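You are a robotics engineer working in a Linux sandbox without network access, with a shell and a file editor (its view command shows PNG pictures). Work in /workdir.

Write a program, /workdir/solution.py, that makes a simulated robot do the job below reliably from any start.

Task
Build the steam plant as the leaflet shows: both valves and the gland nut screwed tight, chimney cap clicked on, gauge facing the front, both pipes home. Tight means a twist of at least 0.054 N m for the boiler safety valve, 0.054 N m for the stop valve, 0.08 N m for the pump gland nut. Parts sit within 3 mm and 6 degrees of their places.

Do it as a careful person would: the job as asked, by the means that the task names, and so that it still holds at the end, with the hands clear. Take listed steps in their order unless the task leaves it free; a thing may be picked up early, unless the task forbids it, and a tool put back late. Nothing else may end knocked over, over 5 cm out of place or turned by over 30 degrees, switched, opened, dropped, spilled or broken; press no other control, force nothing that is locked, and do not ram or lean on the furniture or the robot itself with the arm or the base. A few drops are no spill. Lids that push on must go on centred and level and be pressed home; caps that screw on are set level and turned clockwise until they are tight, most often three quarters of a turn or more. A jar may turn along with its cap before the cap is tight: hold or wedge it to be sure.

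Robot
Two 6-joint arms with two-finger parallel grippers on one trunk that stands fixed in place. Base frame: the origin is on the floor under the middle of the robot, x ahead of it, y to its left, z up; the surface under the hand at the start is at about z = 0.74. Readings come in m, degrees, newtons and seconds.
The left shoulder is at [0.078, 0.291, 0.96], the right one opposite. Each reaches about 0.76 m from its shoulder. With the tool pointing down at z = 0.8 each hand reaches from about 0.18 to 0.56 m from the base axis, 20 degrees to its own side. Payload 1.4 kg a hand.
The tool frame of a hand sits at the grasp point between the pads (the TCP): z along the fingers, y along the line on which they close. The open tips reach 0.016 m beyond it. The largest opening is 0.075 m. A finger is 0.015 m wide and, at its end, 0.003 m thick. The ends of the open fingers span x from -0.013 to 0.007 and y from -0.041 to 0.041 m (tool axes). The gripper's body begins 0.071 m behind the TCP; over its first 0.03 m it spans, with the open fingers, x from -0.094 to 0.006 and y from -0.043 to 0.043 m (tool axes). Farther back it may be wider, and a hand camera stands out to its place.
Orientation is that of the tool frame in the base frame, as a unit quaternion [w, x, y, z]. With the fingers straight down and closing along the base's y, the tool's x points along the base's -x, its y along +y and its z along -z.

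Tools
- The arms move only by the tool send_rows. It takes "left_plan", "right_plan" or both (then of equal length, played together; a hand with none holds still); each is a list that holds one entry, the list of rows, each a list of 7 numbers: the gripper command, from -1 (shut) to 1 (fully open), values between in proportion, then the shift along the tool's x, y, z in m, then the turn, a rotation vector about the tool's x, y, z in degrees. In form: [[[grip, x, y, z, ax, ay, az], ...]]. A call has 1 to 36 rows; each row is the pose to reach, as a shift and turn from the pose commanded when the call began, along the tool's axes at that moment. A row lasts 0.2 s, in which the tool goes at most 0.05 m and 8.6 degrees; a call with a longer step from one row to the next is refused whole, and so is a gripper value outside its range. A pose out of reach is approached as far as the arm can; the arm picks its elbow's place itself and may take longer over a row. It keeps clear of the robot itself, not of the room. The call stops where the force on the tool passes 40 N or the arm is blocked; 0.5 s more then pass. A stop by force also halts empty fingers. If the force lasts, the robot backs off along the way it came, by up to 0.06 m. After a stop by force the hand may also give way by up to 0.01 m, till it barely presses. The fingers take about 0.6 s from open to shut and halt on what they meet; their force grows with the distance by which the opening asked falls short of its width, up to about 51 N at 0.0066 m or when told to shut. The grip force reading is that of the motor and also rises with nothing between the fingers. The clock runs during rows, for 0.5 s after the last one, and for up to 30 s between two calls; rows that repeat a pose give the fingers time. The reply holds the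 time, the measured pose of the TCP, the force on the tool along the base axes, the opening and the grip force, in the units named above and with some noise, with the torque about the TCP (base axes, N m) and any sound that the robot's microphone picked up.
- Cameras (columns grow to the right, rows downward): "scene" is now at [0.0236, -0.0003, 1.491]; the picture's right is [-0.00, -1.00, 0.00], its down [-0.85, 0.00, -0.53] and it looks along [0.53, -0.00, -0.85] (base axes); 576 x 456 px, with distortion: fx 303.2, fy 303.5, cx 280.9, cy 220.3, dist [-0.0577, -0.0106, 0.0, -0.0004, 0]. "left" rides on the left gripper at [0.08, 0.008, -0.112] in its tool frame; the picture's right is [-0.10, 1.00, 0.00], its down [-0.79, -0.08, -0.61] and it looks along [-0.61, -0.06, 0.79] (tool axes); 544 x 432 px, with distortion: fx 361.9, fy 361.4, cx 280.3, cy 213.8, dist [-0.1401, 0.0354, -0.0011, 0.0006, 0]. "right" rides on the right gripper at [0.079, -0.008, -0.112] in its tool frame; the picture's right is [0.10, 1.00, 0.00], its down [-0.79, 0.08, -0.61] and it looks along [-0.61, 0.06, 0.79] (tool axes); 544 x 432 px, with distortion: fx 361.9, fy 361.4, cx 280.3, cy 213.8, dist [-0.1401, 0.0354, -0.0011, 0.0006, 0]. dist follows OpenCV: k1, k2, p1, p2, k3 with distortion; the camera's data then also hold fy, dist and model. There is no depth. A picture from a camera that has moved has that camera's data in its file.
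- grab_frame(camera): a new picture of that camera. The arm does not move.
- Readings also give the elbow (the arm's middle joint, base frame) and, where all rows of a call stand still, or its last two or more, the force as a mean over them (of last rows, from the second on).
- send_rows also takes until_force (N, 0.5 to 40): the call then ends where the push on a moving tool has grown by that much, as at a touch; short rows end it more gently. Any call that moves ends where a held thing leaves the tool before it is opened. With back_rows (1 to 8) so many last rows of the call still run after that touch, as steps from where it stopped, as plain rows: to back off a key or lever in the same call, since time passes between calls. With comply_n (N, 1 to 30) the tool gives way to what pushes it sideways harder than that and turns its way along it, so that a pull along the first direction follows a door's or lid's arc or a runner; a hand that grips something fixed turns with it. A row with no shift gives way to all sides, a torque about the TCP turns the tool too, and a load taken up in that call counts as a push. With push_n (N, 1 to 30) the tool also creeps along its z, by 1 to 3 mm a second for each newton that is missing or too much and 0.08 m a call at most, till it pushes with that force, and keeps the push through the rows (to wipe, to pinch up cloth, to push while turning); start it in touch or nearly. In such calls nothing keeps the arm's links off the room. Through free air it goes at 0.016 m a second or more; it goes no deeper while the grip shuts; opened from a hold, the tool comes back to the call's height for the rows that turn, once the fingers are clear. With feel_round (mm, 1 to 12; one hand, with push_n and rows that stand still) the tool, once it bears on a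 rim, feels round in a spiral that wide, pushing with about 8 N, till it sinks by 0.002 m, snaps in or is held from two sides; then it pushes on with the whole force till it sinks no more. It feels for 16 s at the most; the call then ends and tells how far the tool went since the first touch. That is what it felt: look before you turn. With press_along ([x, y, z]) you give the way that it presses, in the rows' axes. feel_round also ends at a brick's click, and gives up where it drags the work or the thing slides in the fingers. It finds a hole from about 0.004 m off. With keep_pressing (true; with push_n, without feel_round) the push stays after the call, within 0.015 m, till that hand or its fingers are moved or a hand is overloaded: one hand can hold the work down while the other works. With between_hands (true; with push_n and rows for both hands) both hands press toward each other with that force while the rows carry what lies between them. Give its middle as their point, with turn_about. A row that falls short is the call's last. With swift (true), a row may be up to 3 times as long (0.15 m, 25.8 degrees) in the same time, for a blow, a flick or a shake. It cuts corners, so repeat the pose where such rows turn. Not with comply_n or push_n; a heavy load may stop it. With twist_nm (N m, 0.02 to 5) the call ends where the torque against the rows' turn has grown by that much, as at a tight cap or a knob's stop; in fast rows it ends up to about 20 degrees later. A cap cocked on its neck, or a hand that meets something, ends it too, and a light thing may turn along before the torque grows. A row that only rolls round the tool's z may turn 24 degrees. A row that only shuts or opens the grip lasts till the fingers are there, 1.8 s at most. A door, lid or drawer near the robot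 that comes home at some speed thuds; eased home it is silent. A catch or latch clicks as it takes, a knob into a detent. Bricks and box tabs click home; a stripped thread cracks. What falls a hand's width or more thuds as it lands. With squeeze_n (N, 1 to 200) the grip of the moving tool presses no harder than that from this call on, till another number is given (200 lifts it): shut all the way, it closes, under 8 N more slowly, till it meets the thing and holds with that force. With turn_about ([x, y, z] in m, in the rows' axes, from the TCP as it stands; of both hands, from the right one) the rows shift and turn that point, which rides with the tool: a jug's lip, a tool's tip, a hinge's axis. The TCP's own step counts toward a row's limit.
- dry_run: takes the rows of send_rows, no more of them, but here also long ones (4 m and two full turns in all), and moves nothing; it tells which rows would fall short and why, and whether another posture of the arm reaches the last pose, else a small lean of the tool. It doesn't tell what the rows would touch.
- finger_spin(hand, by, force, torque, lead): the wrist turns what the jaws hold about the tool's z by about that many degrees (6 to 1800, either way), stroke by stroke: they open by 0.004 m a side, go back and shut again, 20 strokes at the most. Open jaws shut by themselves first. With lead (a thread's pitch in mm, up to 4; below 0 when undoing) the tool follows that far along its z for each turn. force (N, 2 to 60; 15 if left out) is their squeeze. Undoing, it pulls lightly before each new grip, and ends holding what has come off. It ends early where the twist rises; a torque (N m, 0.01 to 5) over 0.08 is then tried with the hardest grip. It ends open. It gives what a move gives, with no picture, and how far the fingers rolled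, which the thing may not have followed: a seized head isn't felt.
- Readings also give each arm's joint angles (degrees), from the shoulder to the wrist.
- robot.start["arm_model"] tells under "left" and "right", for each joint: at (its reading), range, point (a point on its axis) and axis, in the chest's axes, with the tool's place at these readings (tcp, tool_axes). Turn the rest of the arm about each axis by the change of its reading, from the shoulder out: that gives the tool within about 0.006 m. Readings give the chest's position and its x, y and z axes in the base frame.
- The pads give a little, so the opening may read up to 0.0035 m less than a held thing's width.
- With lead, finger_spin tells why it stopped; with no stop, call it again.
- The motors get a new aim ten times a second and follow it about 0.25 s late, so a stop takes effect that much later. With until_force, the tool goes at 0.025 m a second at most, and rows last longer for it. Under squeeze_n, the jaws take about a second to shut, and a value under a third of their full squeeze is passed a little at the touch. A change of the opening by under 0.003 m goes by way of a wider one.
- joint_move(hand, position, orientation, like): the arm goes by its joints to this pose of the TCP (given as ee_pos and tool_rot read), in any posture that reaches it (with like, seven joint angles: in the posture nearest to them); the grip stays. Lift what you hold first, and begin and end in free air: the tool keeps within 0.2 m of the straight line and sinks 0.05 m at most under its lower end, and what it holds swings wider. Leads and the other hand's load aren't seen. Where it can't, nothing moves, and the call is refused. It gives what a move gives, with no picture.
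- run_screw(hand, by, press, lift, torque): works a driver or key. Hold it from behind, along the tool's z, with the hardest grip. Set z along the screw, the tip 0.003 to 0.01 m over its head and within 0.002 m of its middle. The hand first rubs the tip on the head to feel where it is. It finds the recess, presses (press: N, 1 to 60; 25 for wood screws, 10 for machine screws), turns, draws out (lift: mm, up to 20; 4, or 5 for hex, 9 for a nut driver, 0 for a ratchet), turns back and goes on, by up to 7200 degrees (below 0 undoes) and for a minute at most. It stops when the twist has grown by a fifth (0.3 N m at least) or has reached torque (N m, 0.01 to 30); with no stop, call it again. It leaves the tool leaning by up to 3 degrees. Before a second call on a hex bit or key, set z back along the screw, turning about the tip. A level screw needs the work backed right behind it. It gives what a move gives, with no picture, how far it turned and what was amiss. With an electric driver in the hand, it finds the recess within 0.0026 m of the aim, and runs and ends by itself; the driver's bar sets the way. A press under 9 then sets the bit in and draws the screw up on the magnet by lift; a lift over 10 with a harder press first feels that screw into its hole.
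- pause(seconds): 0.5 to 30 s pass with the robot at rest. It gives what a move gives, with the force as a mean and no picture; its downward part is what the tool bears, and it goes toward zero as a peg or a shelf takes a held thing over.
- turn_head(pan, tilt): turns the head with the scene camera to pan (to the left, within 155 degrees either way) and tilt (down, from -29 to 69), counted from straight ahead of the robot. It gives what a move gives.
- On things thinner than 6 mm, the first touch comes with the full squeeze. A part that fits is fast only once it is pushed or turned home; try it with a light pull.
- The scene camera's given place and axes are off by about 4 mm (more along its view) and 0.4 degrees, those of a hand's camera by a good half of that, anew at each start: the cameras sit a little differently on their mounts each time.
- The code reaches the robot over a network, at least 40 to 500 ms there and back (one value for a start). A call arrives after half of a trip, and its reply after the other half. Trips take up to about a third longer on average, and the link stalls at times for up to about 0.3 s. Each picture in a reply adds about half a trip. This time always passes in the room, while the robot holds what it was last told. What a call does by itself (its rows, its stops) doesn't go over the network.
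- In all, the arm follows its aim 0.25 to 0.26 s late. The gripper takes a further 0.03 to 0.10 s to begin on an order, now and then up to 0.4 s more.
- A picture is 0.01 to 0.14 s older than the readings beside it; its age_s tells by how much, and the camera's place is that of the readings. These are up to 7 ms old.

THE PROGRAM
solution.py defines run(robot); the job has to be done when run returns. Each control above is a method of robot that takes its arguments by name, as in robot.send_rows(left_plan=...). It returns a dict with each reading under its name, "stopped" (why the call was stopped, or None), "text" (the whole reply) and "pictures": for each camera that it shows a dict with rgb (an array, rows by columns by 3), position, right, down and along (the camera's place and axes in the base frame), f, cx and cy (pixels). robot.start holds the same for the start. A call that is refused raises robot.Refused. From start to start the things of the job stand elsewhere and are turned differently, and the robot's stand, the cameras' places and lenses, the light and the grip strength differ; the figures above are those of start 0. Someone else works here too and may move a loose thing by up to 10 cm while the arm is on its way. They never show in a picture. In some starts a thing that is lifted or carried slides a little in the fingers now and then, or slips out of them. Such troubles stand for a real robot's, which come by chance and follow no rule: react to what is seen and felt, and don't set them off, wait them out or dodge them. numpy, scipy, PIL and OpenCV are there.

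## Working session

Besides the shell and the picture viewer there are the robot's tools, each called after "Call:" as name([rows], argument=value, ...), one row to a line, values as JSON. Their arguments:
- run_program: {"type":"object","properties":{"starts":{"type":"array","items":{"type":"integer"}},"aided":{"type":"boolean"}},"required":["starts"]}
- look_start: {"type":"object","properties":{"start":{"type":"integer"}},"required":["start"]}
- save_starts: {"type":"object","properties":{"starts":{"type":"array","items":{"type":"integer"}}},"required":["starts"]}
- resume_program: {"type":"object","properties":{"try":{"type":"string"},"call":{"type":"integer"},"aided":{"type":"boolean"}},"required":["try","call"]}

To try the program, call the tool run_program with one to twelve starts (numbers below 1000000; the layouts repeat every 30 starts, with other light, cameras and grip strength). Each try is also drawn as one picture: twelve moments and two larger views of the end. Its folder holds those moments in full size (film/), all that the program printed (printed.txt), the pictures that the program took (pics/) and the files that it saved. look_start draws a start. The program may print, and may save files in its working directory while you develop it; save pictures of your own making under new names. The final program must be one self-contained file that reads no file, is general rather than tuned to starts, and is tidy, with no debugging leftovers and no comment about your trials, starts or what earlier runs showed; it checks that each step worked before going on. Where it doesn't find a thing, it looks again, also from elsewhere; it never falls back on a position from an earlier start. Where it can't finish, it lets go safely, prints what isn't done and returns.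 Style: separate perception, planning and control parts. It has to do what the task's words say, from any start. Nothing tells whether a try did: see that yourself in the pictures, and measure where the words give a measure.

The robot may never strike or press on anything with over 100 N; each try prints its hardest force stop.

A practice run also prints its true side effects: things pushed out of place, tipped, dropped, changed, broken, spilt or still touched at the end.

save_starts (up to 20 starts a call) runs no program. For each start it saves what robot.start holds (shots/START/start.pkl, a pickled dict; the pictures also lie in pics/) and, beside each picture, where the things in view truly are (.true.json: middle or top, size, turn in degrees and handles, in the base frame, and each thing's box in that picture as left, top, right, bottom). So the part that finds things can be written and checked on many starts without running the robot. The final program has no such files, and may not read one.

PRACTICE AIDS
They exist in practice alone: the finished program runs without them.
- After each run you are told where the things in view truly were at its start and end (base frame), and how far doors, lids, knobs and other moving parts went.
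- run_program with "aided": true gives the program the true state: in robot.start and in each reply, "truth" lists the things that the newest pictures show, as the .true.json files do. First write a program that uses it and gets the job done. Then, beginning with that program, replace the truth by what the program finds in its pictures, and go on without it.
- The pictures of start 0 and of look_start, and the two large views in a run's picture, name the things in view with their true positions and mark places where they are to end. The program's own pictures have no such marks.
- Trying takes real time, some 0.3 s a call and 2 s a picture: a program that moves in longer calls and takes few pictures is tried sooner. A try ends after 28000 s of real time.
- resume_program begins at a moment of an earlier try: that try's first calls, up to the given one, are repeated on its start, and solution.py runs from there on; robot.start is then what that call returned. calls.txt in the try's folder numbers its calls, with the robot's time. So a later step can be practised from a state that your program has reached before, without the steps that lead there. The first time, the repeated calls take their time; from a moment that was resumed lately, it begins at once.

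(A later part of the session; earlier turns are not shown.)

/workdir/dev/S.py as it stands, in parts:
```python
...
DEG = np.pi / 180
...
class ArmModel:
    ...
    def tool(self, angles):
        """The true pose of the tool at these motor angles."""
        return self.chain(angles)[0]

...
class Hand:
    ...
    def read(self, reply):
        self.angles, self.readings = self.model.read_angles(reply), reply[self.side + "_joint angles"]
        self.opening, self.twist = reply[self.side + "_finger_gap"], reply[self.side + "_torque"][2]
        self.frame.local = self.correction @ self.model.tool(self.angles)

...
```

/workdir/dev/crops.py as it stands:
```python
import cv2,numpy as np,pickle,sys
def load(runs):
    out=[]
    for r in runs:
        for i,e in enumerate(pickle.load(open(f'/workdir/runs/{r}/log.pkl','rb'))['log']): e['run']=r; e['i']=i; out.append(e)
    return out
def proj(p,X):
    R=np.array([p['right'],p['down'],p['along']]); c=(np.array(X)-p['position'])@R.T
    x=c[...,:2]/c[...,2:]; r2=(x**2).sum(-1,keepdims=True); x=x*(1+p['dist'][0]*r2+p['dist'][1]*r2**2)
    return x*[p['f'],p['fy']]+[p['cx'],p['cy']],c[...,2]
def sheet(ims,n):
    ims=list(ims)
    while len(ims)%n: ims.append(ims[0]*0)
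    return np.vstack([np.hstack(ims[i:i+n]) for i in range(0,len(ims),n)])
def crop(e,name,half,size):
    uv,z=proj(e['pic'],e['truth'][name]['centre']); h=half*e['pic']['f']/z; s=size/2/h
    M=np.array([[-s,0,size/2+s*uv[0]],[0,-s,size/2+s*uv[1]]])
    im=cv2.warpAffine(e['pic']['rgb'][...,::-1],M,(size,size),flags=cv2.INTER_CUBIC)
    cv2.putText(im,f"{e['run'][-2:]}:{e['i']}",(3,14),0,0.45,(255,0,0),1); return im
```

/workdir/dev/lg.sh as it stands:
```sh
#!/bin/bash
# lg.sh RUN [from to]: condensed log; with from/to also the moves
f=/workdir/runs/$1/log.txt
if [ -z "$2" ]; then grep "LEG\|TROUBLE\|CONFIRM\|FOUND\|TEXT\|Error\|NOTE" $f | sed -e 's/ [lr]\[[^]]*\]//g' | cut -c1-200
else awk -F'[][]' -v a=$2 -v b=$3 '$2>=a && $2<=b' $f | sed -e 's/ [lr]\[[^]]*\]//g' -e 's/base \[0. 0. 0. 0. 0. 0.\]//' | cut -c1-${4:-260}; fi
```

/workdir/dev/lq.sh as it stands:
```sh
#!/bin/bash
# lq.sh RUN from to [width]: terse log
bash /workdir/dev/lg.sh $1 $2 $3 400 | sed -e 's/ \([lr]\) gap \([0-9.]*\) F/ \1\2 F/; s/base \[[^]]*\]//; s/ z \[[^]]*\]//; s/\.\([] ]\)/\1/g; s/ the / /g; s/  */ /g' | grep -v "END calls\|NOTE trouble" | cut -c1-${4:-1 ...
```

```bash
cd /workdir && cat > /tmp/a.py <<'E'
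import pickle,numpy as np
np.set_printoptions(precision=1,suppress=True,linewidth=200)
raw=pickle.load(open('/workdir/runs/027_start22/raw.pkl','rb'))
for r in raw:
    n,side,fn,ld,q0,a0,lead,aim,ang,F,T=r
    if 478<=n<=530: print(n,side[0],fn[:6],int(ld),'aim',np.degrees(aim),'lag',np.degrees(aim-ang),'F',F.round(0))
E
python3 /tmp/a.py
```

```text
478 l settle 1 aim [-18.1  57.  -59.9 -18.3   8.7  29.4] lag [-0.1 -0.4  0.1 -0.4 -0.   0.2] F [ 7. -2.  1.]
479 l grip 1 aim [-18.1  57.  -59.9 -18.3   8.7  29.4] lag [-0.  -0.2 -0.4 -0.   0.1  0.1] F [ 1. -1.  0.]
480 l bear 1 aim [-16.9  52.4 -50.1 -26.1  -3.3  -7. ] lag [ 0.1 -0.3  0.3 -0.9 -0.5 -1.2] F [ 4. -0.  3.]
481 l relax 1 aim [-17.   52.7 -50.4 -25.2  -2.8  -5.8] lag [-0.  -0.3  0.5 -0.4  0.  -0.2] F [1. 0. 1.]
482 l grip 1 aim [-17.   52.7 -50.4 -25.2  -2.8  -5.8] lag [-0.1 -0.2  0.6 -0.5  0.  -0.1] F [-3.  1. -1.]
483 l follow 1 aim [-18.2  57.  -58.8 -18.7   8.7  29.4] lag [-0.   0.1  0.9  0.1  0.2  0.1] F [-5.  2. -1.]
484 l settle 1 aim [-18.1  57.1 -58.4 -18.2   9.   29.4] lag [ 0.1 -0.4  1.6 -0.9 -0.   0. ] F [-4.  2. -2.]
485 l settle 1 aim [-18.1  57.1 -59.  -18.7   8.9  29.4] lag [ 0.  -0.4  1.  -0.6  0.   0. ] F [-4.  2. -1.]
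486 l settle 1 aim [-18.2  57.1 -59.6 -18.    8.6  29.4] lag [ 0.  -0.4  0.8 -0.4 -0.3  0. ] F [-1. -0. -1.]
487 l grip 1 aim [-18.2  57.1 -59.6 -18.    8.6  29.4] lag [ 0.  -0.9  1.2 -0.8  0.1  0. ] F [ 1. -0.  0.]
488 l bear 1 aim [-17.   52.5 -50.2 -25.6  -3.   -7. ] lag [ 0.1 -1.5  2.2 -1.8 -0.8 -1.3] F [ 4. -2.  4.]
489 l relax 1 aim [-17.1  54.1 -52.4 -23.8  -2.2  -5.7] lag [-0.1 -0.1  1.  -0.1 -0.  -0.2] F [-6.  2. -0.]
490 l grip 1 aim [-17.1  54.1 -52.4 -23.8  -2.2  -5.7] lag [-0.  -0.6  1.  -0.5 -0.1 -0.2] F [ 2. -1.  0.]
491 l follow 1 aim [-18.2  57.  -58.8 -18.7   8.7  29.4] lag [-0.   0.3 -1.2  0.5  0.3  0.3] F [ 4. -1.  0.]
492 l settle 1 aim [-18.1  56.7 -59.9 -18.3   9.   29.4] lag [ 0.   0.1  0.5 -0.4  0.3  0.1] F [-4.  1. -1.]
493 l settle 1 aim [-18.1  57.  -58.4 -19.    8.6  29.4] lag [ 0.  -0.4 -0.1  0.   0.   0.1] F [ 5. -2.  0.]
494 l settle 1 aim [-18.1  56.9 -60.1 -17.8   8.8  29.4] lag [ 0.   0.3 -0.3  0.1  0.2  0.1] F [-5.  1. -2.]
495 l grip 1 aim [-18.1  56.9 -60.1 -17.8   8.8  29.4] lag [ 0.  -0.6  0.3 -0.   0.2  0. ] F [ 2. -1.  1.]
496 l bear 1 aim [-16.9  52.6 -50.9 -25.6  -3.3  -6.8] lag [ 0.1 -0.8  1.1 -1.  -0.7 -1. ] F [0. 0. 1.]
497 l relax 1 aim [-17.   53.4 -52.1 -24.6  -2.6  -5.8] lag [-0.  -0.4  0.8 -0.5 -0.1 -0.2] F [2. 0. 1.]
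500 l relax 1 aim [-17.   53.8 -52.9 -24.1  -2.5  -5.6] lag [-0.1 -0.1  0.  -0.   0.  -0. ] F [-7.  3.  0.]
501 l grip 0 aim [-17.   53.8 -52.9 -24.1  -2.5  -5.6] lag [-0.1 -0.  -0.  -0.   0.1 -0. ] F [-3.  1. -1.]
502 l follow 0 aim [-16.9  52.4 -57.9 -17.9  -2.6  -5.6] lag [ 0.1 -0.7  1.1 -0.8  0.  -0. ] F [ 1.  1. -1.]
503 l follow 0 aim [-17.   54.7 -68.2  -2.   -2.6  -5.6] lag [ 0.   0.8 -4.2 15.8  0.  -0. ] F [-20.   6. -13.]
506 r follow 0 aim [-51.6  -2.7   5.7 -16.2   1.7   1.8] lag [-0.4 -0.1  0.2 -0.4 -0.  -0.1] F [-0.  2. -3.]
507 l follow 0 aim [-30.8  37.2 -13.1 -22.   17.4 103.3] lag [-1.2 -7.5  6.  10.8 -1.9  1.5] F [-2.  1.  1.]
509 l follow 0 aim [-29.4  39.5  -4.3 -34.7  16.8 101.2] lag [ -1.1 -10.2   9.9   8.8  -1.8   1.1] F [-2.  0. -1.]
511 l follow 0 aim [-28.9  40.2  -3.4 -35.9  17.2 101.2] lag [ -1.  -10.8  11.2   9.3  -0.9   1.6] F [ 4. -4. -2.]
512 l settle 0 aim [-29.7  39.1  -5.4 -34.4  17.  101.2] lag [ -1.3 -10.7  10.2   8.4  -1.6   1.5] F [ 3. -1. -0.]
513 l settle 0 aim [-30.3  38.3  -7.4 -32.9  17.3 101.2] lag [-1.4 -9.9  8.6  9.2 -1.5  1.5] F [-1. -0. -0.]
514 l settle 0 aim [-30.7  37.7  -9.4 -31.4  18.2 101.2] lag [-1.5 -9.4  7.2 10.2 -1.3  1.6] F [-0. -0. -0.]
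515 l settle 0 aim [-31.1  37.2 -11.  -29.9  19.  101.2] lag [-1.4 -9.   6.8 10.2 -1.5  1.5] F [-1.  1. -0.]
516 l follow 0 aim [-28.   41.1  -1.9 -38.6  17.2 100.5] lag [ -0.4 -10.5  12.4   9.1  -1.1   2. ] F [ 2. -3.  1.]
517 l follow 0 aim [-27.9  41.6  -1.2 -39.9  17.3 100.3] lag [ -0.6 -10.9  12.8   9.6  -0.5   1.8] F [ 4. -4.  1.]
518 l settle 0 aim [-28.5  40.4  -3.2 -38.4  18.3 100.3] lag [ -0.8 -11.3  10.6   9.2  -0.3   1.7] F [-2. -1. -1.]
519 l settle 0 aim [-29.1  39.4  -5.2 -36.9  19.4 100.3] lag [ -1.1 -10.3   8.8   9.7  -0.4   1.9] F [-0.  0. -1.]
520 l settle 0 aim [-29.8  38.7  -7.1 -35.4  20.2 100.3] lag [-1.4 -9.8  8.1  9.9 -0.9  1.9] F [-0. -1. -0.]
521 l settle 0 aim [-30.5  38.2  -8.4 -33.9  20.6 100.3] lag [-1.5 -9.3  7.3 10.3 -1.2  1.8] F [-0.  0. -0.]
522 l grip 0 aim [-30.5  38.2  -8.4 -33.9  20.6 100.3] lag [-1.4 -9.3  7.9  9.7 -1.5  1.8] F [-1.  1. -0.]
523 l relax 0 aim [-29.1  47.5 -16.3 -43.6  22.1  98.5] lag [ -1.  -10.4  13.6   5.7  -1.2   1.5] F [ 4. -2.  1.]
524 l grip 0 aim [-29.1  47.5 -16.3 -43.6  22.1  98.5] lag [ -1.  -10.5  13.5   6.1  -1.2   1.6] F [ 1. -1.  0.]
525 l follow 0 aim [-29.7  53.8 -28.5 -46.   23.9  98.7] lag [ -1.2 -13.3  19.6   2.4  -1.1   1.9] F [ 4. -2.  0.]
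527 l follow 0 aim [-28.4  78.5 -71.3 -43.3  25.8  96.3] lag [ 0.2  1.4 -7.3  3.8 -1.1 -1. ] F [ 5. -4. -2.]
528 r follow 0 aim [ 44.5  23.3 -24.7 -18.8  -6.9  65.2] lag [-0.4 -0.1  1.1 -0.9 -0.4  0.5] F [-3. -3. -3.]
530 r follow 0 aim [  38.6   28.6   36.4 -114.7   20.7  -73.7] lag [-0.4  0.5  0.1  0.3  0.1  0.2] F [-1. -1. -1.]
```

```bash
cd /workdir && bash dev/lg.sh 027_start22 500 510 400; grep -n "^ *50[2-7]\b" runs/027_start22/calls.txt | cut -c1-600; ls runs/027_start22 | head -20; cat > /tmp/a.py <<'E'
import pickle,numpy as np,glob
np.set_printoptions(precision=1,suppress=True,linewidth=200)
for f in sorted(glob.glob('/workdir/runs/02[67]_start*/raw.pkl')):
  raw=pickle.load(open(f,'rb'))
  for r in raw:
    n,side,fn,ld,q0,a0,lead,aim,ang,F,T=r
    if np.degrees(aim[2])<-63.5: print(f[14:25],n,side[0],fn[:6],int(ld),'aim',np.degrees(aim),'lag',np.degrees(aim-ang),'F',F.round(0))
E
python3 /tmp/a.py | head -70
```

```text
[500] 2 l gap 14.8 F[-7. 3. 0.] off[-0.2 0.4 -0.1] rot[-1. -1.4 -19.2] 
[501] 1 l gap 27.8 F[-3. 1. -1.] tcp-part[0.9 -0.2 -1.4] 
[502] 3 l gap 27.8 F[1. 1. -1.] tcp-part[-8.7 2.3 30.3] 
[503] 5 l gap 27.8 F[-20. 6. -13.] tcp-part[6.2 -2.4 49.2] 
[505] CONFIRM stop valve True q 0.51 base q [0.13, 0.81] [0.7 -0.9 0.2 -0.7 -1.6 0.] TRUE [0.57, 0.145, 0.908] yaw -91.0 tilt 0 z [0.893, 0.922] UNREGISTERED
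[505] END calls 505 pics 85 sim 1025s real 1054s waiting 893s cpu 61s 
[505] === LEG gauge left final pick 20@73 put 20@-1 width 31 
[506] 25 r gap 74.9 F[-0. 2. -3.] 
[507] 18 l gap 42.9 F[-2. 1. 1.] tcp-part[53.4 -38.7 55.2] 
[508] sight gauge q 0.99 moved [0.3 -0.3 0.4]
[509] 6 l gap 42.9 F[-2. 0. -1.] tcp-part[62.1 -30.8 -3.3] 
[510] sight gauge q 0.95 moved [-0.1 -0.3 0.3]
502:502 1022.6 s send_rows
503:503 1024.7 s send_rows
504:504 1025.3 s grab_frame
505:505 1026.6 s grab_frame
506:506 1033.6 s send_rows
507:507 1038.3 s send_rows
calls.txt
film
film.png
log.txt
m
pics
printed.txt
raw.pkl
solution.py
026_start21 302 l follow 0 aim [ -5.6  55.1 -68.2  -2.    5.   73. ] lag [-0.2 -0.2 -0.6  5.3  0.   0.4] F [-5.  0. -2.]
026_start6/ 838 r follow 1 aim [ 34.7  60.3 -64.1 -21.4  -4.9  -5.9] lag [ 0.1 -1.8  2.3 -2.5  0.1  0.1] F [2. 1. 1.]
027_start14 263 l relax 1 aim [-23.   60.1 -65.   -3.5 -13.9 -55. ] lag [ 0.   1.  -1.7  1.2 -0.1  0. ] F [-5.  2.  0.]
027_start14 264 l grip 1 aim [-23.   60.1 -65.   -3.5 -13.9 -55. ] lag [ 0.   1.1 -1.8  1.3 -0.1  0. ] F [ 1. -0.  0.]
027_start22 503 l follow 0 aim [-17.   54.7 -68.2  -2.   -2.6  -5.6] lag [ 0.   0.8 -4.2 15.8  0.  -0. ] F [-20.   6. -13.]
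027_start22 527 l follow 0 aim [-28.4  78.5 -71.3 -43.3  25.8  96.3] lag [ 0.2  1.4 -7.3  3.8 -1.1 -1. ] F [ 5. -4. -2.]
027_start24 903 r bear 1 aim [ 43.3  70.8 -68.  -14.7 -15.5 -52.3] lag [-0.1  2.5 -5.1  3.4 -0.1 -0.7] F [-0.  1. -0.]
027_start24 938 r bear 1 aim [ 43.3  69.9 -66.5 -15.6 -16.  -52. ] lag [-0.1  1.9 -3.7  2.4 -0.3 -0.6] F [-3. -4. -1.]
027_start5/ 172 l bear 1 aim [-19.1  63.2 -69.4 -13.4 -20.6 -36.8] lag [-0.1  2.9 -3.6  4.  -0.3 -0.4] F [-3.  1.  1.]
027_start5/ 173 l relax 1 aim [-19.   60.4 -65.9 -17.3 -20.3 -36.5] lag [ 0.1 -0.3 -0.6 -0.3 -0.   0. ] F [-6.  2. -3.]
027_start5/ 174 l grip 1 aim [-19.   60.4 -65.9 -17.3 -20.3 -36.5] lag [ 0.1 -0.1 -0.4  0.4 -0.   0. ] F [-2.  1. -1.]
```

```bash
cd /workdir && cat > /tmp/a.py <<'E'
import pickle,numpy as np,glob
np.set_printoptions(precision=1,suppress=True,linewidth=200)
tot=0
for f in sorted(glob.glob('/workdir/runs/02[67]_start*/raw.pkl')):
  raw=pickle.load(open(f,'rb'))
  for r in raw:
    n,side,fn,ld,q0,a0,lead,aim,ang,F,T=r
    if fn=='follow':
        tot+=1
        lag=np.degrees(aim-ang-lead)
        if abs(lag).max()>2.6 and not ('027_start22' in f and 505<n<528): print(f[14:25],n,side[0],fn[:6],int(ld),'aim',np.degrees(aim),'lag',lag,'F',F.round(0))
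print(tot)
E
python3 /tmp/a.py | head -60; dev/py -c "
import pickle
from S import *
sc,ms=pickle.load(open('/tmp/scene22.pkl','rb'))
print(ms[0].low/DEG,ms[0].high/DEG)"
```

```text
026_start0/ 393 l follow 1 aim [-21.4  45.5 -53.2 -13.3  -1.3   4.8] lag [ 0.2  1.9 -3.2  1.9  0.1 -0.1] F [-6.  3. -3.]
026_start0/ 444 r follow 0 aim [ 21.9  67.5 -60.9  -3.3  21.7  99.8] lag [-0.2 -0.9  2.9 -1.7 -0.   0. ] F [-5. -2. -0.]
026_start1/ 319 l follow 1 aim [-31.2  56.6 -57.  -27.2  19.   36.9] lag [-0.1  1.2 -2.8  1.3  0.2  0.2] F [-4.  3. -2.]
026_start1/ 369 l follow 1 aim [-31.2  56.4 -56.3 -27.8  19.   36.9] lag [-0.2  1.7 -3.4  2.5  0.4  0.4] F [-3.  2. -0.]
026_start1/ 662 l follow 0 aim [-15.1  34.6 -41.3 -27.4 -27.4 -36.8] lag [-0.5  1.8 -2.8  2.  -0.3 -0.2] F [2. 0. 1.]
026_start1/ 888 l follow 0 aim [-16.7  58.2 -46.  -36.4   0.7 -88.9] lag [-0.   2.  -3.3  1.3 -0.  -0.6] F [-4.  0.  0.]
026_start1/ 895 r follow 0 aim [ -8.6  67.5 -56.6  -7.8  18.4 100.1] lag [ 0.3  3.  -5.4  2.7  0.5  0.6] F [4. 0. 0.]
026_start1/ 897 r follow 0 aim [ -8.   67.4 -54.7 -10.1  18.9  99.4] lag [ 0.2  3.  -5.5  2.7  0.6  0.6] F [-1.  1. -0.]
026_start1/ 899 r follow 0 aim [ -7.6  67.2 -51.9 -12.9  18.6  99.2] lag [ 0.3  2.5 -4.4  2.1  0.3  0.6] F [-4. -0. -0.]
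026_start1/ 903 r follow 0 aim [ -7.1  67.1 -49.1 -15.6  18.3  98.3] lag [ 0.4  2.9 -5.1  3.  -0.1  0.3] F [ 2. -1. -0.]
026_start1/ 904 r follow 0 aim [ -6.9  67.2 -47.7 -17.1  18.6  98.4] lag [ 0.3  2.9 -5.3  3.2  0.1  0.7] F [-0.  0. -1.]
026_start1/ 908 r follow 1 aim [ -7.   63.2 -44.8 -18.6  18.5  97.7] lag [ 0.   0.7 -4.4  2.2  0.   0.3] F [ 8. -1. -3.]
026_start1/ 911 r follow 1 aim [ 21.1  61.8 -44.9 -36.5  -9.3 -18.1] lag [-0.2 -1.3  3.3 -2.1 -0.1  0.2] F [ 7.  2. -1.]
026_start1/ 929 r follow 0 aim [  7.6  64.9 -26.6 -98.8 -11.8  -4.9] lag [-0.3  1.4 -2.9  1.3  0.9  0.6] F [-8. -1.  1.]
026_start1/ 931 r follow 0 aim [  7.7  69.1 -33.7 -96.  -13.2  -5.7] lag [-0.1  1.5 -3.   1.4  0.4  0.2] F [-3. -1.  0.]
026_start1/ 934 r follow 0 aim [  7.4  73.3 -40.8 -93.1 -13.1  -5.3] lag [-0.1  1.6 -3.4  1.7  0.6  0.2] F [-6. -0.  0.]
026_start1/ 935 r follow 0 aim [  7.2  75.9 -45.3 -91.2 -12.5  -5.3] lag [-0.1  2.  -4.3  2.2  0.9  0.3] F [-1. -0.  1.]
026_start1/ 940 r follow 1 aim [  6.9  72.2 -41.2 -93.8 -11.   -5.2] lag [ 0.1  0.1 -2.9  1.1  0.3  0.2] F [ 0. -0. -2.]
026_start1/ 943 r follow 1 aim [  -7.    29.2   42.8 -136.1    6.9    4.3] lag [-0.2 -0.4  1.6 -3.8  0.6  0.1] F [-1. -0. -2.]
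026_start1/ 951 r follow 0 aim [-16.2  41.3 -17.6 -31.8  27.8  75.7] lag [-0.   1.8 -3.4  1.7  0.4  0.8] F [-6.  2. -0.]
026_start1/ 953 r follow 0 aim [-12.8  46.3 -13.8 -42.8  27.5  71.2] lag [ 0.3  1.9 -3.1  1.6  0.2  0.6] F [-4.  1.  2.]
026_start1/ 955 r follow 0 aim [-12.1  47.  -13.4 -44.6  27.8  70.9] lag [ 0.1  1.3 -2.8  1.3  0.5  0.7] F [-2.  1.  0.]
026_start1/ 957 r follow 0 aim [-11.4  48.3 -13.  -46.4  27.6  69.8] lag [ 0.3  1.6 -2.7  1.2  0.3  0.3] F [-2.  0.  1.]
026_start1/ 961 r follow 1 aim [-11.1  45.8 -11.6 -47.7  27.3  68.8] lag [ 0.1 -0.3 -2.8  1.   0.6  0.6] F [ 3.  0. -3.]
026_start1/ 1412 r follow 1 aim [ 24.1  62.5 -56.3 -18.3 -29.4 -63.8] lag [-0.  -0.7  2.7 -2.1 -0.4  0.1] F [-3. -2. -1.]
026_start1/ 1513 r follow 1 aim [ 23.   65.7 -54.5 -30.8  23.3  51.2] lag [-0.2  1.7 -3.4  2.2  0.6  1. ] F [-6. -2. -0.]
026_start1/ 1521 r follow 1 aim [ 23.   65.7 -54.5 -30.9  23.3  51.2] lag [-0.2  1.8 -3.8  2.6  0.4  1.1] F [-5. -2. -1.]
026_start1/ 1529 r follow 1 aim [ 23.   65.7 -54.4 -30.9  23.3  51.2] lag [-0.2  1.4 -2.7  1.7  0.6  0.9] F [-4. -1. -1.]
026_start1/ 1536 r follow 1 aim [ 23.   65.7 -54.3 -31.   23.3  51.2] lag [-0.2  1.4 -2.9  2.2  0.6  1. ] F [ 1.  1. -0.]
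026_start1/ 1555 r follow 1 aim [ 23.   65.7 -54.1 -31.2  23.3  51.2] lag [-0.1  1.3 -2.7  1.7  0.3  1. ] F [-5. -2. -1.]
026_start1/ 1563 r follow 1 aim [ 23.   65.7 -54.  -31.3  23.3  51.2] lag [-0.2  1.7 -3.3  2.3  0.4  1. ] F [-2. -0. -0.]
026_start1/ 1638 r follow 0 aim [  4.6  72.1 -58.8  -8.7  -0.9  -3.2] lag [-0.3  2.1 -3.9  2.2 -0.   0.7] F [3. 1. 1.]
026_start1/ 1645 r follow 0 aim [  3.3  66.9 -40.6 -24.5  -0.7  -3.7] lag [-0.1  1.5 -2.9  1.4  0.   0.7] F [2. 1. 0.]
026_start10 177 l follow 1 aim [  16.8   29.5   35.1 -125.7   11.4    8.1] lag [ 0.1  0.6 -0.1 -3.7  0.4 -0. ] F [ 1. -0. -2.]
026_start10 568 r follow 1 aim [ 38.2  52.7 -15.6 -91.4  -5.7  -1.3] lag [ 0.1 -0.   2.3 -2.7 -1.1  0. ] F [ 1.  2. -1.]
026_start13 601 l follow 1 aim [-30.3  64.  -53.8 -13.3  18.6  88.2] lag [-0.3  1.7 -2.8  1.6  0.4  0.6] F [-3.  2. -1.]
026_start2/ 123 l follow 1 aim [  9.3  14.1  50.9 -97.1  14.8  51. ] lag [-0.2  1.3 -0.1 -3.2 -0.3  0.2] F [ 1. -0. -4.]
026_start2/ 144 l follow 1 aim [  10.2   34.1   35.5 -127.3  -10.2   -6. ] lag [ 0.   1.7 -0.1 -6.1  0.7 -0.1] F [-0. -0. -0.]
026_start2/ 817 l follow 1 aim [-15.8  33.   -3.4 -54.5 -34.1 -72.7] lag [-0.6  0.5  0.7 -1.9 -5.3  0.5] F [1. 1. 2.]
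026_start2/ 818 l follow 1 aim [-16.4  34.4  -2.8 -55.8 -35.3 -72. ] lag [-1.   1.2  0.8 -0.9 -4.4  0.7] F [-2.  4.  3.]
026_start2/ 871 l follow 1 aim [-39.1  40.9  -3.7 -63.   39.6 -56.5] lag [ 0.5  0.5 -0.4  2.7  3.7 -0.6] F [-1.  0. -1.]
026_start2/ 872 l follow 1 aim [-38.6  41.2  -2.9 -63.1  40.4 -57.2] lag [ 0.7  0.7  0.4  2.1  3.3 -1. ] F [-1. -2. -2.]
026_start20 124 l follow 1 aim [-25.6  56.7 -40.6 -54.2  14.6  22.2] lag [ 0.1 -0.   0.  -3.7  2.2  0. ] F [-6.  3. -5.]
026_start20 691 r follow 0 aim [ 11.8  31.  -15.4 -65.3  43.7  91.5] lag [ 0.1 -2.1  2.8 -2.8  0.1 -1.5] F [-6. -0. -2.]
026_start20 737 l follow 1 aim [ -17.9   30.7   51.5 -133.2    2.3    4.5] lag [ 0.   3.1  1.3  6.8 -1.1  0.4] F [-2.  0.  7.]
026_start20 743 l follow 1 aim [-30.4  44.8 -26.8 -54.7  34.4  31.6] lag [-0.4 -2.1 -1.9 -7.3 -0.1  0.2] F [-7.  3. -0.]
026_start20 768 r follow 1 aim [-15.7  49.3  -0.9 -95.3  50.   39.1] lag [-0.3  0.3  1.2 -4.2  2.  -0.1] F [ 0. -0. -1.]
026_start20 898 r follow 1 aim [  7.6  63.5 -55.3 -32.   44.1  56.6] lag [ 0.1 -2.   4.2 -3.1  0.6 -0.5] F [-5. -0. -2.]
026_start20 981 r follow 1 aim [ 18.5  67.7 -54.3 -44.   30.9  41.8] lag [-0.2  0.1 -3.   2.1  0.8 -0.5] F [-5. -0. -1.]
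026_start20 1172 r follow 0 aim [-26.3  70.8 -43.9  -5.2  40.1 -56.2] lag [-0.2 -2.2  4.1 -1.5  1.6 -0.3] F [ 3. -1.  0.]
026_start20 1178 r follow 0 aim [-20.2  68.7 -23.9 -27.5  45.7 -63.7] lag [ 0.9 -1.2  2.7 -1.8  1.3 -1.2] F [ 3. -2.  2.]
026_start20 1188 r follow 1 aim [ 24.9  47.6 -36.8 -55.8   4.3   2.6] lag [-0.2  1.3 -2.8  1.2 -1.3 -0.3] F [2. 0. 1.]
026_start20 1228 r follow 1 aim [ 31.4  27.7  22.  -90.4  12.9  62.4] lag [-0.1 -3.6 -1.   2.6 -0.4  0. ] F [ 2.  2. -4.]
026_start20 1253 r follow 0 aim [ 25.2  53.1 -48.4 -38.1  19.1  67.9] lag [-0.  -0.8 -2.9  1.9  0.2 -0.5] F [-3. -1. -1.]
026_start20 1271 r follow 1 aim [ 23.7  23.2  30.2 -89.5   6.2  69.7] lag [ 0.2 -3.6 -1.2  2.3 -1.   0.3] F [ 4.  3. -5.]
026_start20 1406 r follow 0 aim [ 20.8  62.5 -53.5 -31.3   1.   90.1] lag [-0.   1.1 -3.9  2.5  0.6 -0.1] F [5. 2. 1.]
026_start21 106 l follow 1 aim [ 15.8  50.1 -14.2 -15.   20.3  69.1] lag [-0.1  0.7 -0.3  3.6  0.9 -0.5] F [ 3.  0. -5.]
026_start21 130 l follow 1 aim [ -12.2   13.1   36.5 -104.1    2.    -4.2] lag [ 0.1  0.6  0.1 -5.2  1.6 -0.6] F [0. 1. 1.]
026_start21 302 l follow 0 aim [ -5.6  55.1 -68.2  -2.    5.   73. ] lag [-0.2 -0.2 -0.6  5.3  0.   0.4] F [-5.  0. -2.]
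026_start3/ 30 r follow 0 aim [-11.4  21.7 -16.1 -27.4   1.    3.1] lag [-0.1  0.5 -2.7  1.7  0.2  0. ] F [-1.  1. -1.]
[-173.          -88.          -60.23921489 -178.          -88.
 -118.        ] [148. 118.  85.  -2.  88. 118.]Exception ignored on flushing sys.stdout:
BrokenPipeError: [Errno 32] Broken pipe
```

```bash
cd /workdir && bash dev/lq.sh 027_start8 425 445 200; grep -h "TEXT" runs/02[5-7]_start*/log.txt | sed -e 's/^\[[0-9]*\] TEXT //; s/[0-9.]\+/N/g; s/ [lr]\[.*//' | sort | uniq -c | sort -rn | cut -c1-260 | head -30
```

```text
[425] sight pump q 1.14 moved [1.6 0.5 -0.1]
[426] 3 r65.1 F[-8 -2 0] tcp-part[-19.9 -3 22.9] 
[427] sight pump q 1.10 moved [-0 0.1 0.1]
[428] 2 r65.1 F[-8 -4 0] tcp-part[-13.2 -1.9 15.3] 
[429] 2 r65.1 F[-7 -3 0] tcp-part[-5.5 -0.5 5.1] 
[430] 2 r65.1 F[-6 -2 1] tcp-part[-1 0.8 -0.4] 
[431] 2 r65.1 F[-3 -2 0] tcp-part[1.6 -0.7 0] 
[432] 2 r65.1 F[1 1 -1] tcp-part[-0.3 0.5 -2.4] 
[433] 2 r65.1 F[-4 -2 -1] tcp-part[-0.7 -0.5 -1.9] 
[434] 2 r65.1 F[-0 -0 -1] tcp-part[0.3 0.1 1.7] 
[435] 1 r53.2 F[3 1 -0] tcp-part[0 0.8 2] 
[436] 2 r53.2 F[4 2 -3] off[191.7 -50.7 -1.3] rot[-3.1 12.7 -22.6] 
[437] 2 r53.2 F[-1 -0 -4] off[195.4 -52.1 2.4] rot[-2.8 12.1 -22.8] 
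[438] 13 l74.5 F[3 1 1] 
[439] TEXT ['stopped in row 10 (right hand): held thing left tool; commanded pose is now measured one'] 
[440] TROUBLE in send right arm fell short: stopped in row 10 (right hand): held thing left tool; commanded pose is now measured one 
[441] 25 l74.5 F[-1 -2 -1] 
[442] 11 r0.0 F[2 1 -1] off[12.2 6.5 29.5] rot[1.2 -2.5 -0.1] 
[443] 15 l74.5 F[1 -0 1] 
[443] TROUBLE pump has left jaws TRUE [0.767, -0.103, 0.757] yaw -94.0 tilt 105 
[444] 2 r0.0 F[0 -1 -1] off[12.4 5.8 28.7] rot[1.2 -2.5 -0.2] 
[445] 1 r65.6 F[-0 -0 -0] tcp-part[-0.1 0.1 1.9] 
     22 ['heard: snap'] 
     15 ['stops so far: N', 'stopped in row N (left hand): the arm was blocked; the commanded pose is now the measured one'] 
      4 ['stopped in row N (left hand): the held thing left the tool; the commanded pose is now the measured one'] 
      4 ['left hand out of reach, approached as far as the arm can: row N (row N: the arm would meet the other arm; short by N m and N degrees)'] 
      4 ["left hand out of reach, approached as far as the arm can: row N (row N: the arm would meet the robot's body; short by N m and N degrees)"] 
      3 ['the left forearm leant on something, up to N N'] 
      3 ['stops so far: N', 'stopped in row N (right hand): the arm was blocked; the commanded pose is now the measured one'] 
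      3 ['stopped in row N (right hand): the held thing left the tool; the commanded pose is now the measured one'] 
      2 ['heard: thud, thud', 'stops so far: N'] 
      1 ['the left forearm leant on something, up to N N', 'heard: thud, thud'] 
      1 ['stopped (left hand): the force on the tool passed its limit at N N (the readings are from after the stop); the commanded pose is now the measured one'] 
      1 ['right hand out of reach, approached as far as the arm can: row N (row N: the arm would meet the other arm; short by N m and N degrees)'] 
      1 ['left hand out of reach, approached as far as the arm can: row N (row N: the arm is stretched; short by N m and N degrees)'] 
      1 ['heard: thud, thud'] 
      1 ['heard: snap', 'stops so far: N'] 
      1 ['heard: snap', 'stops so far: N', 'stopped in row N (left hand): the arm was blocked; the commanded pose is now the measured one'] 
      1 ['heard: pop'] 
      1 ['heard: pop', 'stops so far: N', 'stopped in row N (right hand): the arm was blocked; the commanded pose is now the measured one'] 
```

```bash
cd /workdir && cat > /tmp/a.py <<'E'
import pickle,numpy as np,glob,re
from S import *
np.set_printoptions(precision=3,suppress=True,linewidth=200)
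for f in sorted(glob.glob('/workdir/runs/02[5-7]_start*/log.txt')):
  L=open(f).read().split('\n')
  for i,l in enumerate(L):
    if 'left the tool' in l or 'left the jaws' in l and 'TRUE' in l:
        leg=[x for x in L[:i] if '=== LEG' in x][-1]
        print(f[14:25],l[:150],'|',leg[:70])
raw=pickle.load(open('/workdir/runs/027_start8/raw.pkl','rb'))
sc,ms=pickle.load(open('/tmp/scene8.pkl','rb'))
for r in raw:
    n,side,fn,ld,q0,a0,lead,aim,ang,F,T=r
    if 434<n<443 and side=='right': print(n,fn,ms[1].tool(ang)[:3,3],ms[1].tool(ang)[:3,2],np.degrees(ang))
E
dev/py /tmp/a.py
```

```text
026_start10 [112] TEXT ['stopped in row 9 (left hand): the held thing left the tool; the commanded pose is now the measured one']  | [100] === LEG boiler left [0.45 0.45 0.75] pick 59@2 put 70@15 width 5
026_start10 [113] TROUBLE in send the left arm fell short: stopped in row 9 (left hand): the held thing left the tool; the commanded pose is now the measured one  | [100] === LEG boiler left [0.45 0.45 0.75] pick 59@2 put 70@15 width 5
026_start10 [115] TROUBLE the boiler has left the jaws TRUE [0.703, 0.458, 0.797] yaw 128.0 tilt 10 z [0.738, 0.855]  | [100] === LEG boiler left [0.45 0.45 0.75] pick 59@2 put 70@15 width 5
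026_start3/ [743] TEXT ['stopped in row 9 (right hand): the held thing left the tool; the commanded pose is now the measured one']  | [730] === LEG ram right final pick 14@-66 put 70@44 width 22 
026_start3/ [744] TROUBLE in send the right arm fell short: stopped in row 9 (right hand): the held thing left the tool; the commanded pose is now the measured on | [730] === LEG ram right final pick 14@-66 put 70@44 width 22 
026_start3/ [746] TROUBLE the ram has left the jaws TRUE [0.463, -0.254, 0.758] yaw -161.0 tilt 85 z [0.741, 0.775]  | [730] === LEG ram right final pick 14@-66 put 70@44 width 22 
026_start9/ [49] TEXT ['stopped in row 8 (left hand): the held thing left the tool; the commanded pose is now the measured one']  | [38] === LEG burner left final pick 0@-63 put 0@-1 width 34 
026_start9/ [50] TROUBLE in send the left arm fell short: stopped in row 8 (left hand): the held thing left the tool; the commanded pose is now the measured one  | [38] === LEG burner left final pick 0@-63 put 0@-1 width 34 
026_start9/ [52] TROUBLE the burner has left the jaws TRUE [0.379, -0.054, 0.758] yaw -167.0 tilt 0 z [0.749, 0.767]  | [38] === LEG burner left final pick 0@-63 put 0@-1 width 34 
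026_start9/ [615] TEXT ['stopped in row 9 (right hand): the held thing left the tool; the commanded pose is now the measured one']  | [600] === LEG pump right final pick 30@-39 put 30@0 width 53 
026_start9/ [616] TROUBLE in send the right arm fell short: stopped in row 9 (right hand): the held thing left the tool; the commanded pose is now the measured on | [600] === LEG pump right final pick 30@-39 put 30@0 width 53 
026_start9/ [618] TROUBLE the pump has left the jaws TRUE [0.487, -0.465, 0.757] yaw -77.0 tilt 105 z [0.723, 0.792]  | [600] === LEG pump right final pick 30@-39 put 30@0 width 53 
027_start22 [54] TEXT ['stopped in row 7 (left hand): the held thing left the tool; the commanded pose is now the measured one']  | [38] === LEG burner left final pick 37@-12 put 40@-16 width 34 
027_start22 [55] TROUBLE in send the left arm fell short: stopped in row 7 (left hand): the held thing left the tool; the commanded pose is now the measured one  | [38] === LEG burner left final pick 37@-12 put 40@-16 width 34 
027_start22 [58] TROUBLE the burner has left the jaws TRUE [0.639, 0.137, 0.766] yaw 35.0 tilt 90 z [0.748, 0.784]  | [38] === LEG burner left final pick 37@-12 put 40@-16 width 34 
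027_start24 [133] TEXT ['stopped in row 10 (left hand): the held thing left the tool; the commanded pose is now the measured one']  | [118] === LEG boiler left final pick 0@28 put 0@1 width 56 
027_start24 [134] TROUBLE in send the left arm fell short: stopped in row 10 (left hand): the held thing left the tool; the commanded pose is now the measured one | [118] === LEG boiler left final pick 0@28 put 0@1 width 56 
027_start24 [137] TROUBLE the boiler has left the jaws TRUE [0.627, 0.402, 0.78] yaw -69.0 tilt 96 z [0.732, 0.828]  | [118] === LEG boiler left final pick 0@28 put 0@1 width 56 
027_start8/ [439] TEXT ['stopped in row 10 (right hand): the held thing left the tool; the commanded pose is now the measured one']  | [423] === LEG pump right [0.45 -0.05 0.75] pick 40@9 put 50@30 width 5
027_start8/ [440] TROUBLE in send the right arm fell short: stopped in row 10 (right hand): the held thing left the tool; the commanded pose is now the measured o | [423] === LEG pump right [0.45 -0.05 0.75] pick 40@9 put 50@30 width 5
027_start8/ [443] TROUBLE the pump has left the jaws TRUE [0.767, -0.103, 0.757] yaw -94.0 tilt 105 z [0.723, 0.792]  | [423] === LEG pump right [0.45 -0.05 0.75] pick 40@9 put 50@30 width 5
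435 grip [ 0.657 -0.104  0.795] [ 0.622  0.09  -0.778] [ 19.66   70.031 -47.487 -61.601  -7.11  -10.298]
436 follow [ 0.649 -0.105  0.797] [ 0.594  0.085 -0.8  ] [ 19.733  69.817 -48.496 -58.304  -6.891 -10.303]
437 follow [ 0.652 -0.106  0.801] [ 0.603  0.085 -0.793] [ 19.53   69.64  -48.735 -58.565  -6.989 -10.205]
440 follow [ 0.647 -0.108  1.007] [ 0.812  0.156 -0.562] [ 19.388  42.498 -34.377 -64.375  -7.004 -10.198]
442 follow [ 0.457 -0.048  0.829] [ 0.694  0.39  -0.605] [  33.412   26.618   34.279 -114.21    -3.095   -1.701]
```

```bash
cd /workdir && bash dev/lq.sh 027_start24 676 860 150 | grep "LEG\|sight\|TROUBLE\|FOUND" | cut -c1-150 | head -50; ls runs/027_start24/m | grep -i "strainer\|ck[678]" | tr '\n' ' '; ls runs/027_start24/pics | sed -n '150,156p'; cat dev/row.py | head -30; sed -n 1,60p dev/viz.py
```

```text
[684] FOUND strainer [564.8 -18.11 757.69] q 0.71 TRUE [0.572, -0.023, 0.758] yaw -134.0 tilt 90 
[684] === LEG strainer left [0.3 0.41 0.75] pick 40@-42 put 50@-90 width 18 
[686] sight strainer q 0.59 moved [2 -1.9 1.3]
[686] TROUBLE strainer is not where it was TRUE [0.572, -0.023, 0.758] yaw -134.0 tilt 90 
[732] FOUND strainer [564.69 -18.09 757.56] q 0.67 TRUE [0.572, -0.023, 0.758] yaw -134.0 tilt 90 
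[732] === LEG strainer right [0.43 -0.2 0.76] pick 15@49 put 0@90 width 18 
[734] sight strainer q 0.91 moved [-1.4 -2 7.8]
[734] TROUBLE strainer lies otherwise than planned TRUE [0.572, -0.023, 0.758] yaw -134.0 tilt 90 
[734] === LEG strainer right [0.3 -0.27 0.75] pick 20@1 put 50@135 width 18 
[736] sight strainer q 0.88 moved [-3.1 2.2 2.1]
[736] TROUBLE strainer lies otherwise than planned TRUE [0.572, -0.023, 0.758] yaw -134.0 tilt 90 
[736] === LEG strainer right [0.3 -0.27 0.75] pick 19@-0 put 40@-135 width 18 
[738] sight strainer q 0.83 moved [-2.2 1.6 1.4]
[740] sight strainer q 0.77 moved [-5.4 4.3 0.4]
[740] TROUBLE strainer lies otherwise than planned TRUE [0.572, -0.023, 0.758] yaw -134.0 tilt 90 
[740] === LEG strainer right [0.3 -0.27 0.75] pick 15@15 put 40@-135 width 18 
[742] sight strainer q 0.90 moved [3.6 -4.2 1.8]
[742] TROUBLE strainer lies otherwise than planned TRUE [0.572, -0.023, 0.758] yaw -134.0 tilt 90 
[742] === LEG strainer right final pick 48@-19 put 10@90 width 18 
[744] sight strainer q 0.49 moved [-8.5 -4.9 0.3]
[744] TROUBLE strainer is not where it was TRUE [0.572, -0.023, 0.758] yaw -134.0 tilt 90 
[790] FOUND strainer [568.22 -21.23 757.45] q 0.74 TRUE [0.572, -0.023, 0.758] yaw -134.0 tilt 90 
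[790] === LEG strainer right [0.43 -0.2 0.76] pick 15@48 put 0@90 width 18 
[792] sight strainer q 0.89 moved [2.7 -4.8 7.9]
[792] TROUBLE strainer lies otherwise than planned TRUE [0.572, -0.023, 0.758] yaw -134.0 tilt 90 
[792] === LEG strainer right [0.44 -0.13 0.75] pick 26@51 put 60@30 width 18 
[794] sight strainer q 0.69 moved [-7.1 -0.9 4]
[794] TROUBLE strainer lies otherwise than planned TRUE [0.572, -0.023, 0.758] yaw -134.0 tilt 90 
[794] === LEG strainer right [0.3 -0.27 0.75] pick 18@-4 put 30@180 width 18 
[796] sight strainer q 0.83 moved [-1.3 5.6 1.6]
[796] TROUBLE strainer lies otherwise than planned TRUE [0.572, -0.023, 0.758] yaw -134.0 tilt 90 
[796] === LEG strainer left final pick 59@-12 put 20@-60 width 18 
[799] sight strainer q 0.12 moved [-18.4 -2.9 0.3]
[799] TROUBLE strainer is not where it was TRUE [0.572, -0.023, 0.758] yaw -134.0 tilt 90 
[845] FOUND strainer [568.13 -21.16 757.54] q 0.70 TRUE [0.572, -0.023, 0.758] yaw -134.0 tilt 90 
[845] === LEG strainer right [0.43 -0.2 0.76] pick 15@47 put 0@90 width 18 
[847] sight strainer q 0.90 moved [2.7 -4.8 8.1]
[847] TROUBLE strainer lies otherwise than planned TRUE [0.572, -0.023, 0.758] yaw -134.0 tilt 90 
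[847] === LEG strainer right [0.44 -0.13 0.75] pick 26@48 put 60@30 width 18 
[849] sight strainer q 0.76 moved [-10 3.3 2.2]
[849] TROUBLE strainer lies otherwise than planned TRUE [0.572, -0.023, 0.758] yaw -134.0 tilt 90 
[849] === LEG strainer right final pick 39@81 put 30@-15 width 18 
[851] sight strainer q 0.79 moved [2.9 -7.9 2.2]
[851] TROUBLE strainer lies otherwise than planned TRUE [0.572, -0.023, 0.758] yaw -134.0 tilt 90 
[851] === LEG gland nut left final pick 10@-51 put 10@-0 width 23 
[854] sight gland nut q 1.14 moved [0.3 -0.6 -0.5]
[856] sight gland nut q -0.25 moved [0 0 0]
[856] TROUBLE gland nut is not where it was TRUE [0.339, -0.197, 0.757] yaw 32.0 tilt 0 
638_strainer.jpg 686_strainer.jpg 734_strainer.jpg 736_strainer.jpg 740_strainer.jpg 742_strainer.jpg 744_strainer.jpg 792_strainer.jpg 794_strainer.jpg 796_strainer.jpg 799_strainer.jpg 847_strainer.jpg 849_strainer.jpg 851_strainer.jpg ck603.pkl ck635.pkl ck684.pkl ck732.pkl ck734.pkl ck736.pkl ck740.pkl ck742.pkl ck790.pkl ck792.pkl ck794.pkl ck796.pkl ck845.pkl ck847.pkl ck849.pkl ck851.pkl ck868.pkl ck89.pkl 1151_left.png
1155_scene.json
1155_scene.png
1157_left.json
1157_left.png
1159_right.json
1159_right.png
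import cv2,numpy as np,sys
a=[]
for n in sys.argv[2:]:
    n,_,k=n.partition(':'); i=cv2.imread(f'/workdir/runs/{sys.argv[1]}/m/{n}.jpg' if '/' not in n else f'/workdir/runs/{n}.jpg')
    t=[i[y:y+260,x:x+260] for y in range(0,i.shape[0],260) for x in range(0,i.shape[1],260)]; t=[x for x in t if x.mean()>3]
    a+=[t[int(j)] for j in k.split(',')] if k else t
n=min(6,len(a)); a+=[a[0]*0]*(-len(a)%n)
cv2.imwrite('/tmp/v.jpg',np.vstack([np.hstack(a[i:i+n]) for i in range(0,len(a),n)]))
import os; os.environ.setdefault('OPENBLAS_NUM_THREADS','1')
from S import *
import S
from crops import load,sheet
np.set_printoptions(precision=2,suppress=True,linewidth=200)
NAMES={'gas burner':'burner','firebox':'firebox','upright boiler':'boiler','tall chimney':'chimney','small boiler gauge':'gauge','feed pump':'pump','pump ram':'ram','copper feed tank':'tank','water strainer':'strainer','feed tank lid':'lid','wide copper pipe':'wide_pipe','narrow copper pipe':'narrow_pipe','boiler safety valve':'safety_valve','stop valve':'stop_valve','copper chimney cap':'cap','pump gland nut':'nut'}
def cam_pose(p):
    u,_,vt=np.linalg.svd(np.array([p['right'],p['down'],p['along']]).T); return pose(u@vt,p['position'])
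def draw(view,outlines,centre=None,half=None,size=400,color=(0,255,0),flip=True,rgb=None,label=''):
    if centre is None: uv=view.size/2; s=size/view.size[0]; shape=(size,int(size*view.size[1]/view.size[0]))
    else:
        uv=view.project(centre); z=carry(inverse(view.world),centre)[2]; s=size/2/(half*view.focal[0]/z); shape=(size,size)
    if flip: s=-s
    M=np.array([[s,0,shape[0]/2-s*uv[0]],[0,s,shape[1]/2-s*uv[1]]])
    src=np.uint8(view.image.clip(0,255)) if rgb is None else rgb
    im=cv2.warpAffine(np.ascontiguousarray(src[...,::-1]),M,shape,flags=cv2.INTER_CUBIC)
    for o in outlines:
        if not len(o): continue
        o.place()
        for p,r in zip(o.pixels@M[:,:2].T+M[:,2],o.rim):
            cv2.circle(im,(int(p[0]*16),int(p[1]*16)),8,color if r else (255,255,0),-1,cv2.LINE_AA,4)
    cv2.putText(im,label,(3,14),0,0.45,(255,0,0),1)
    return im
def truth_pose(t,shape):
    R=rotation(UP*t['yaw']*DEG); return pose(R,np.array(t['centre'])-R@shape.middle)
```

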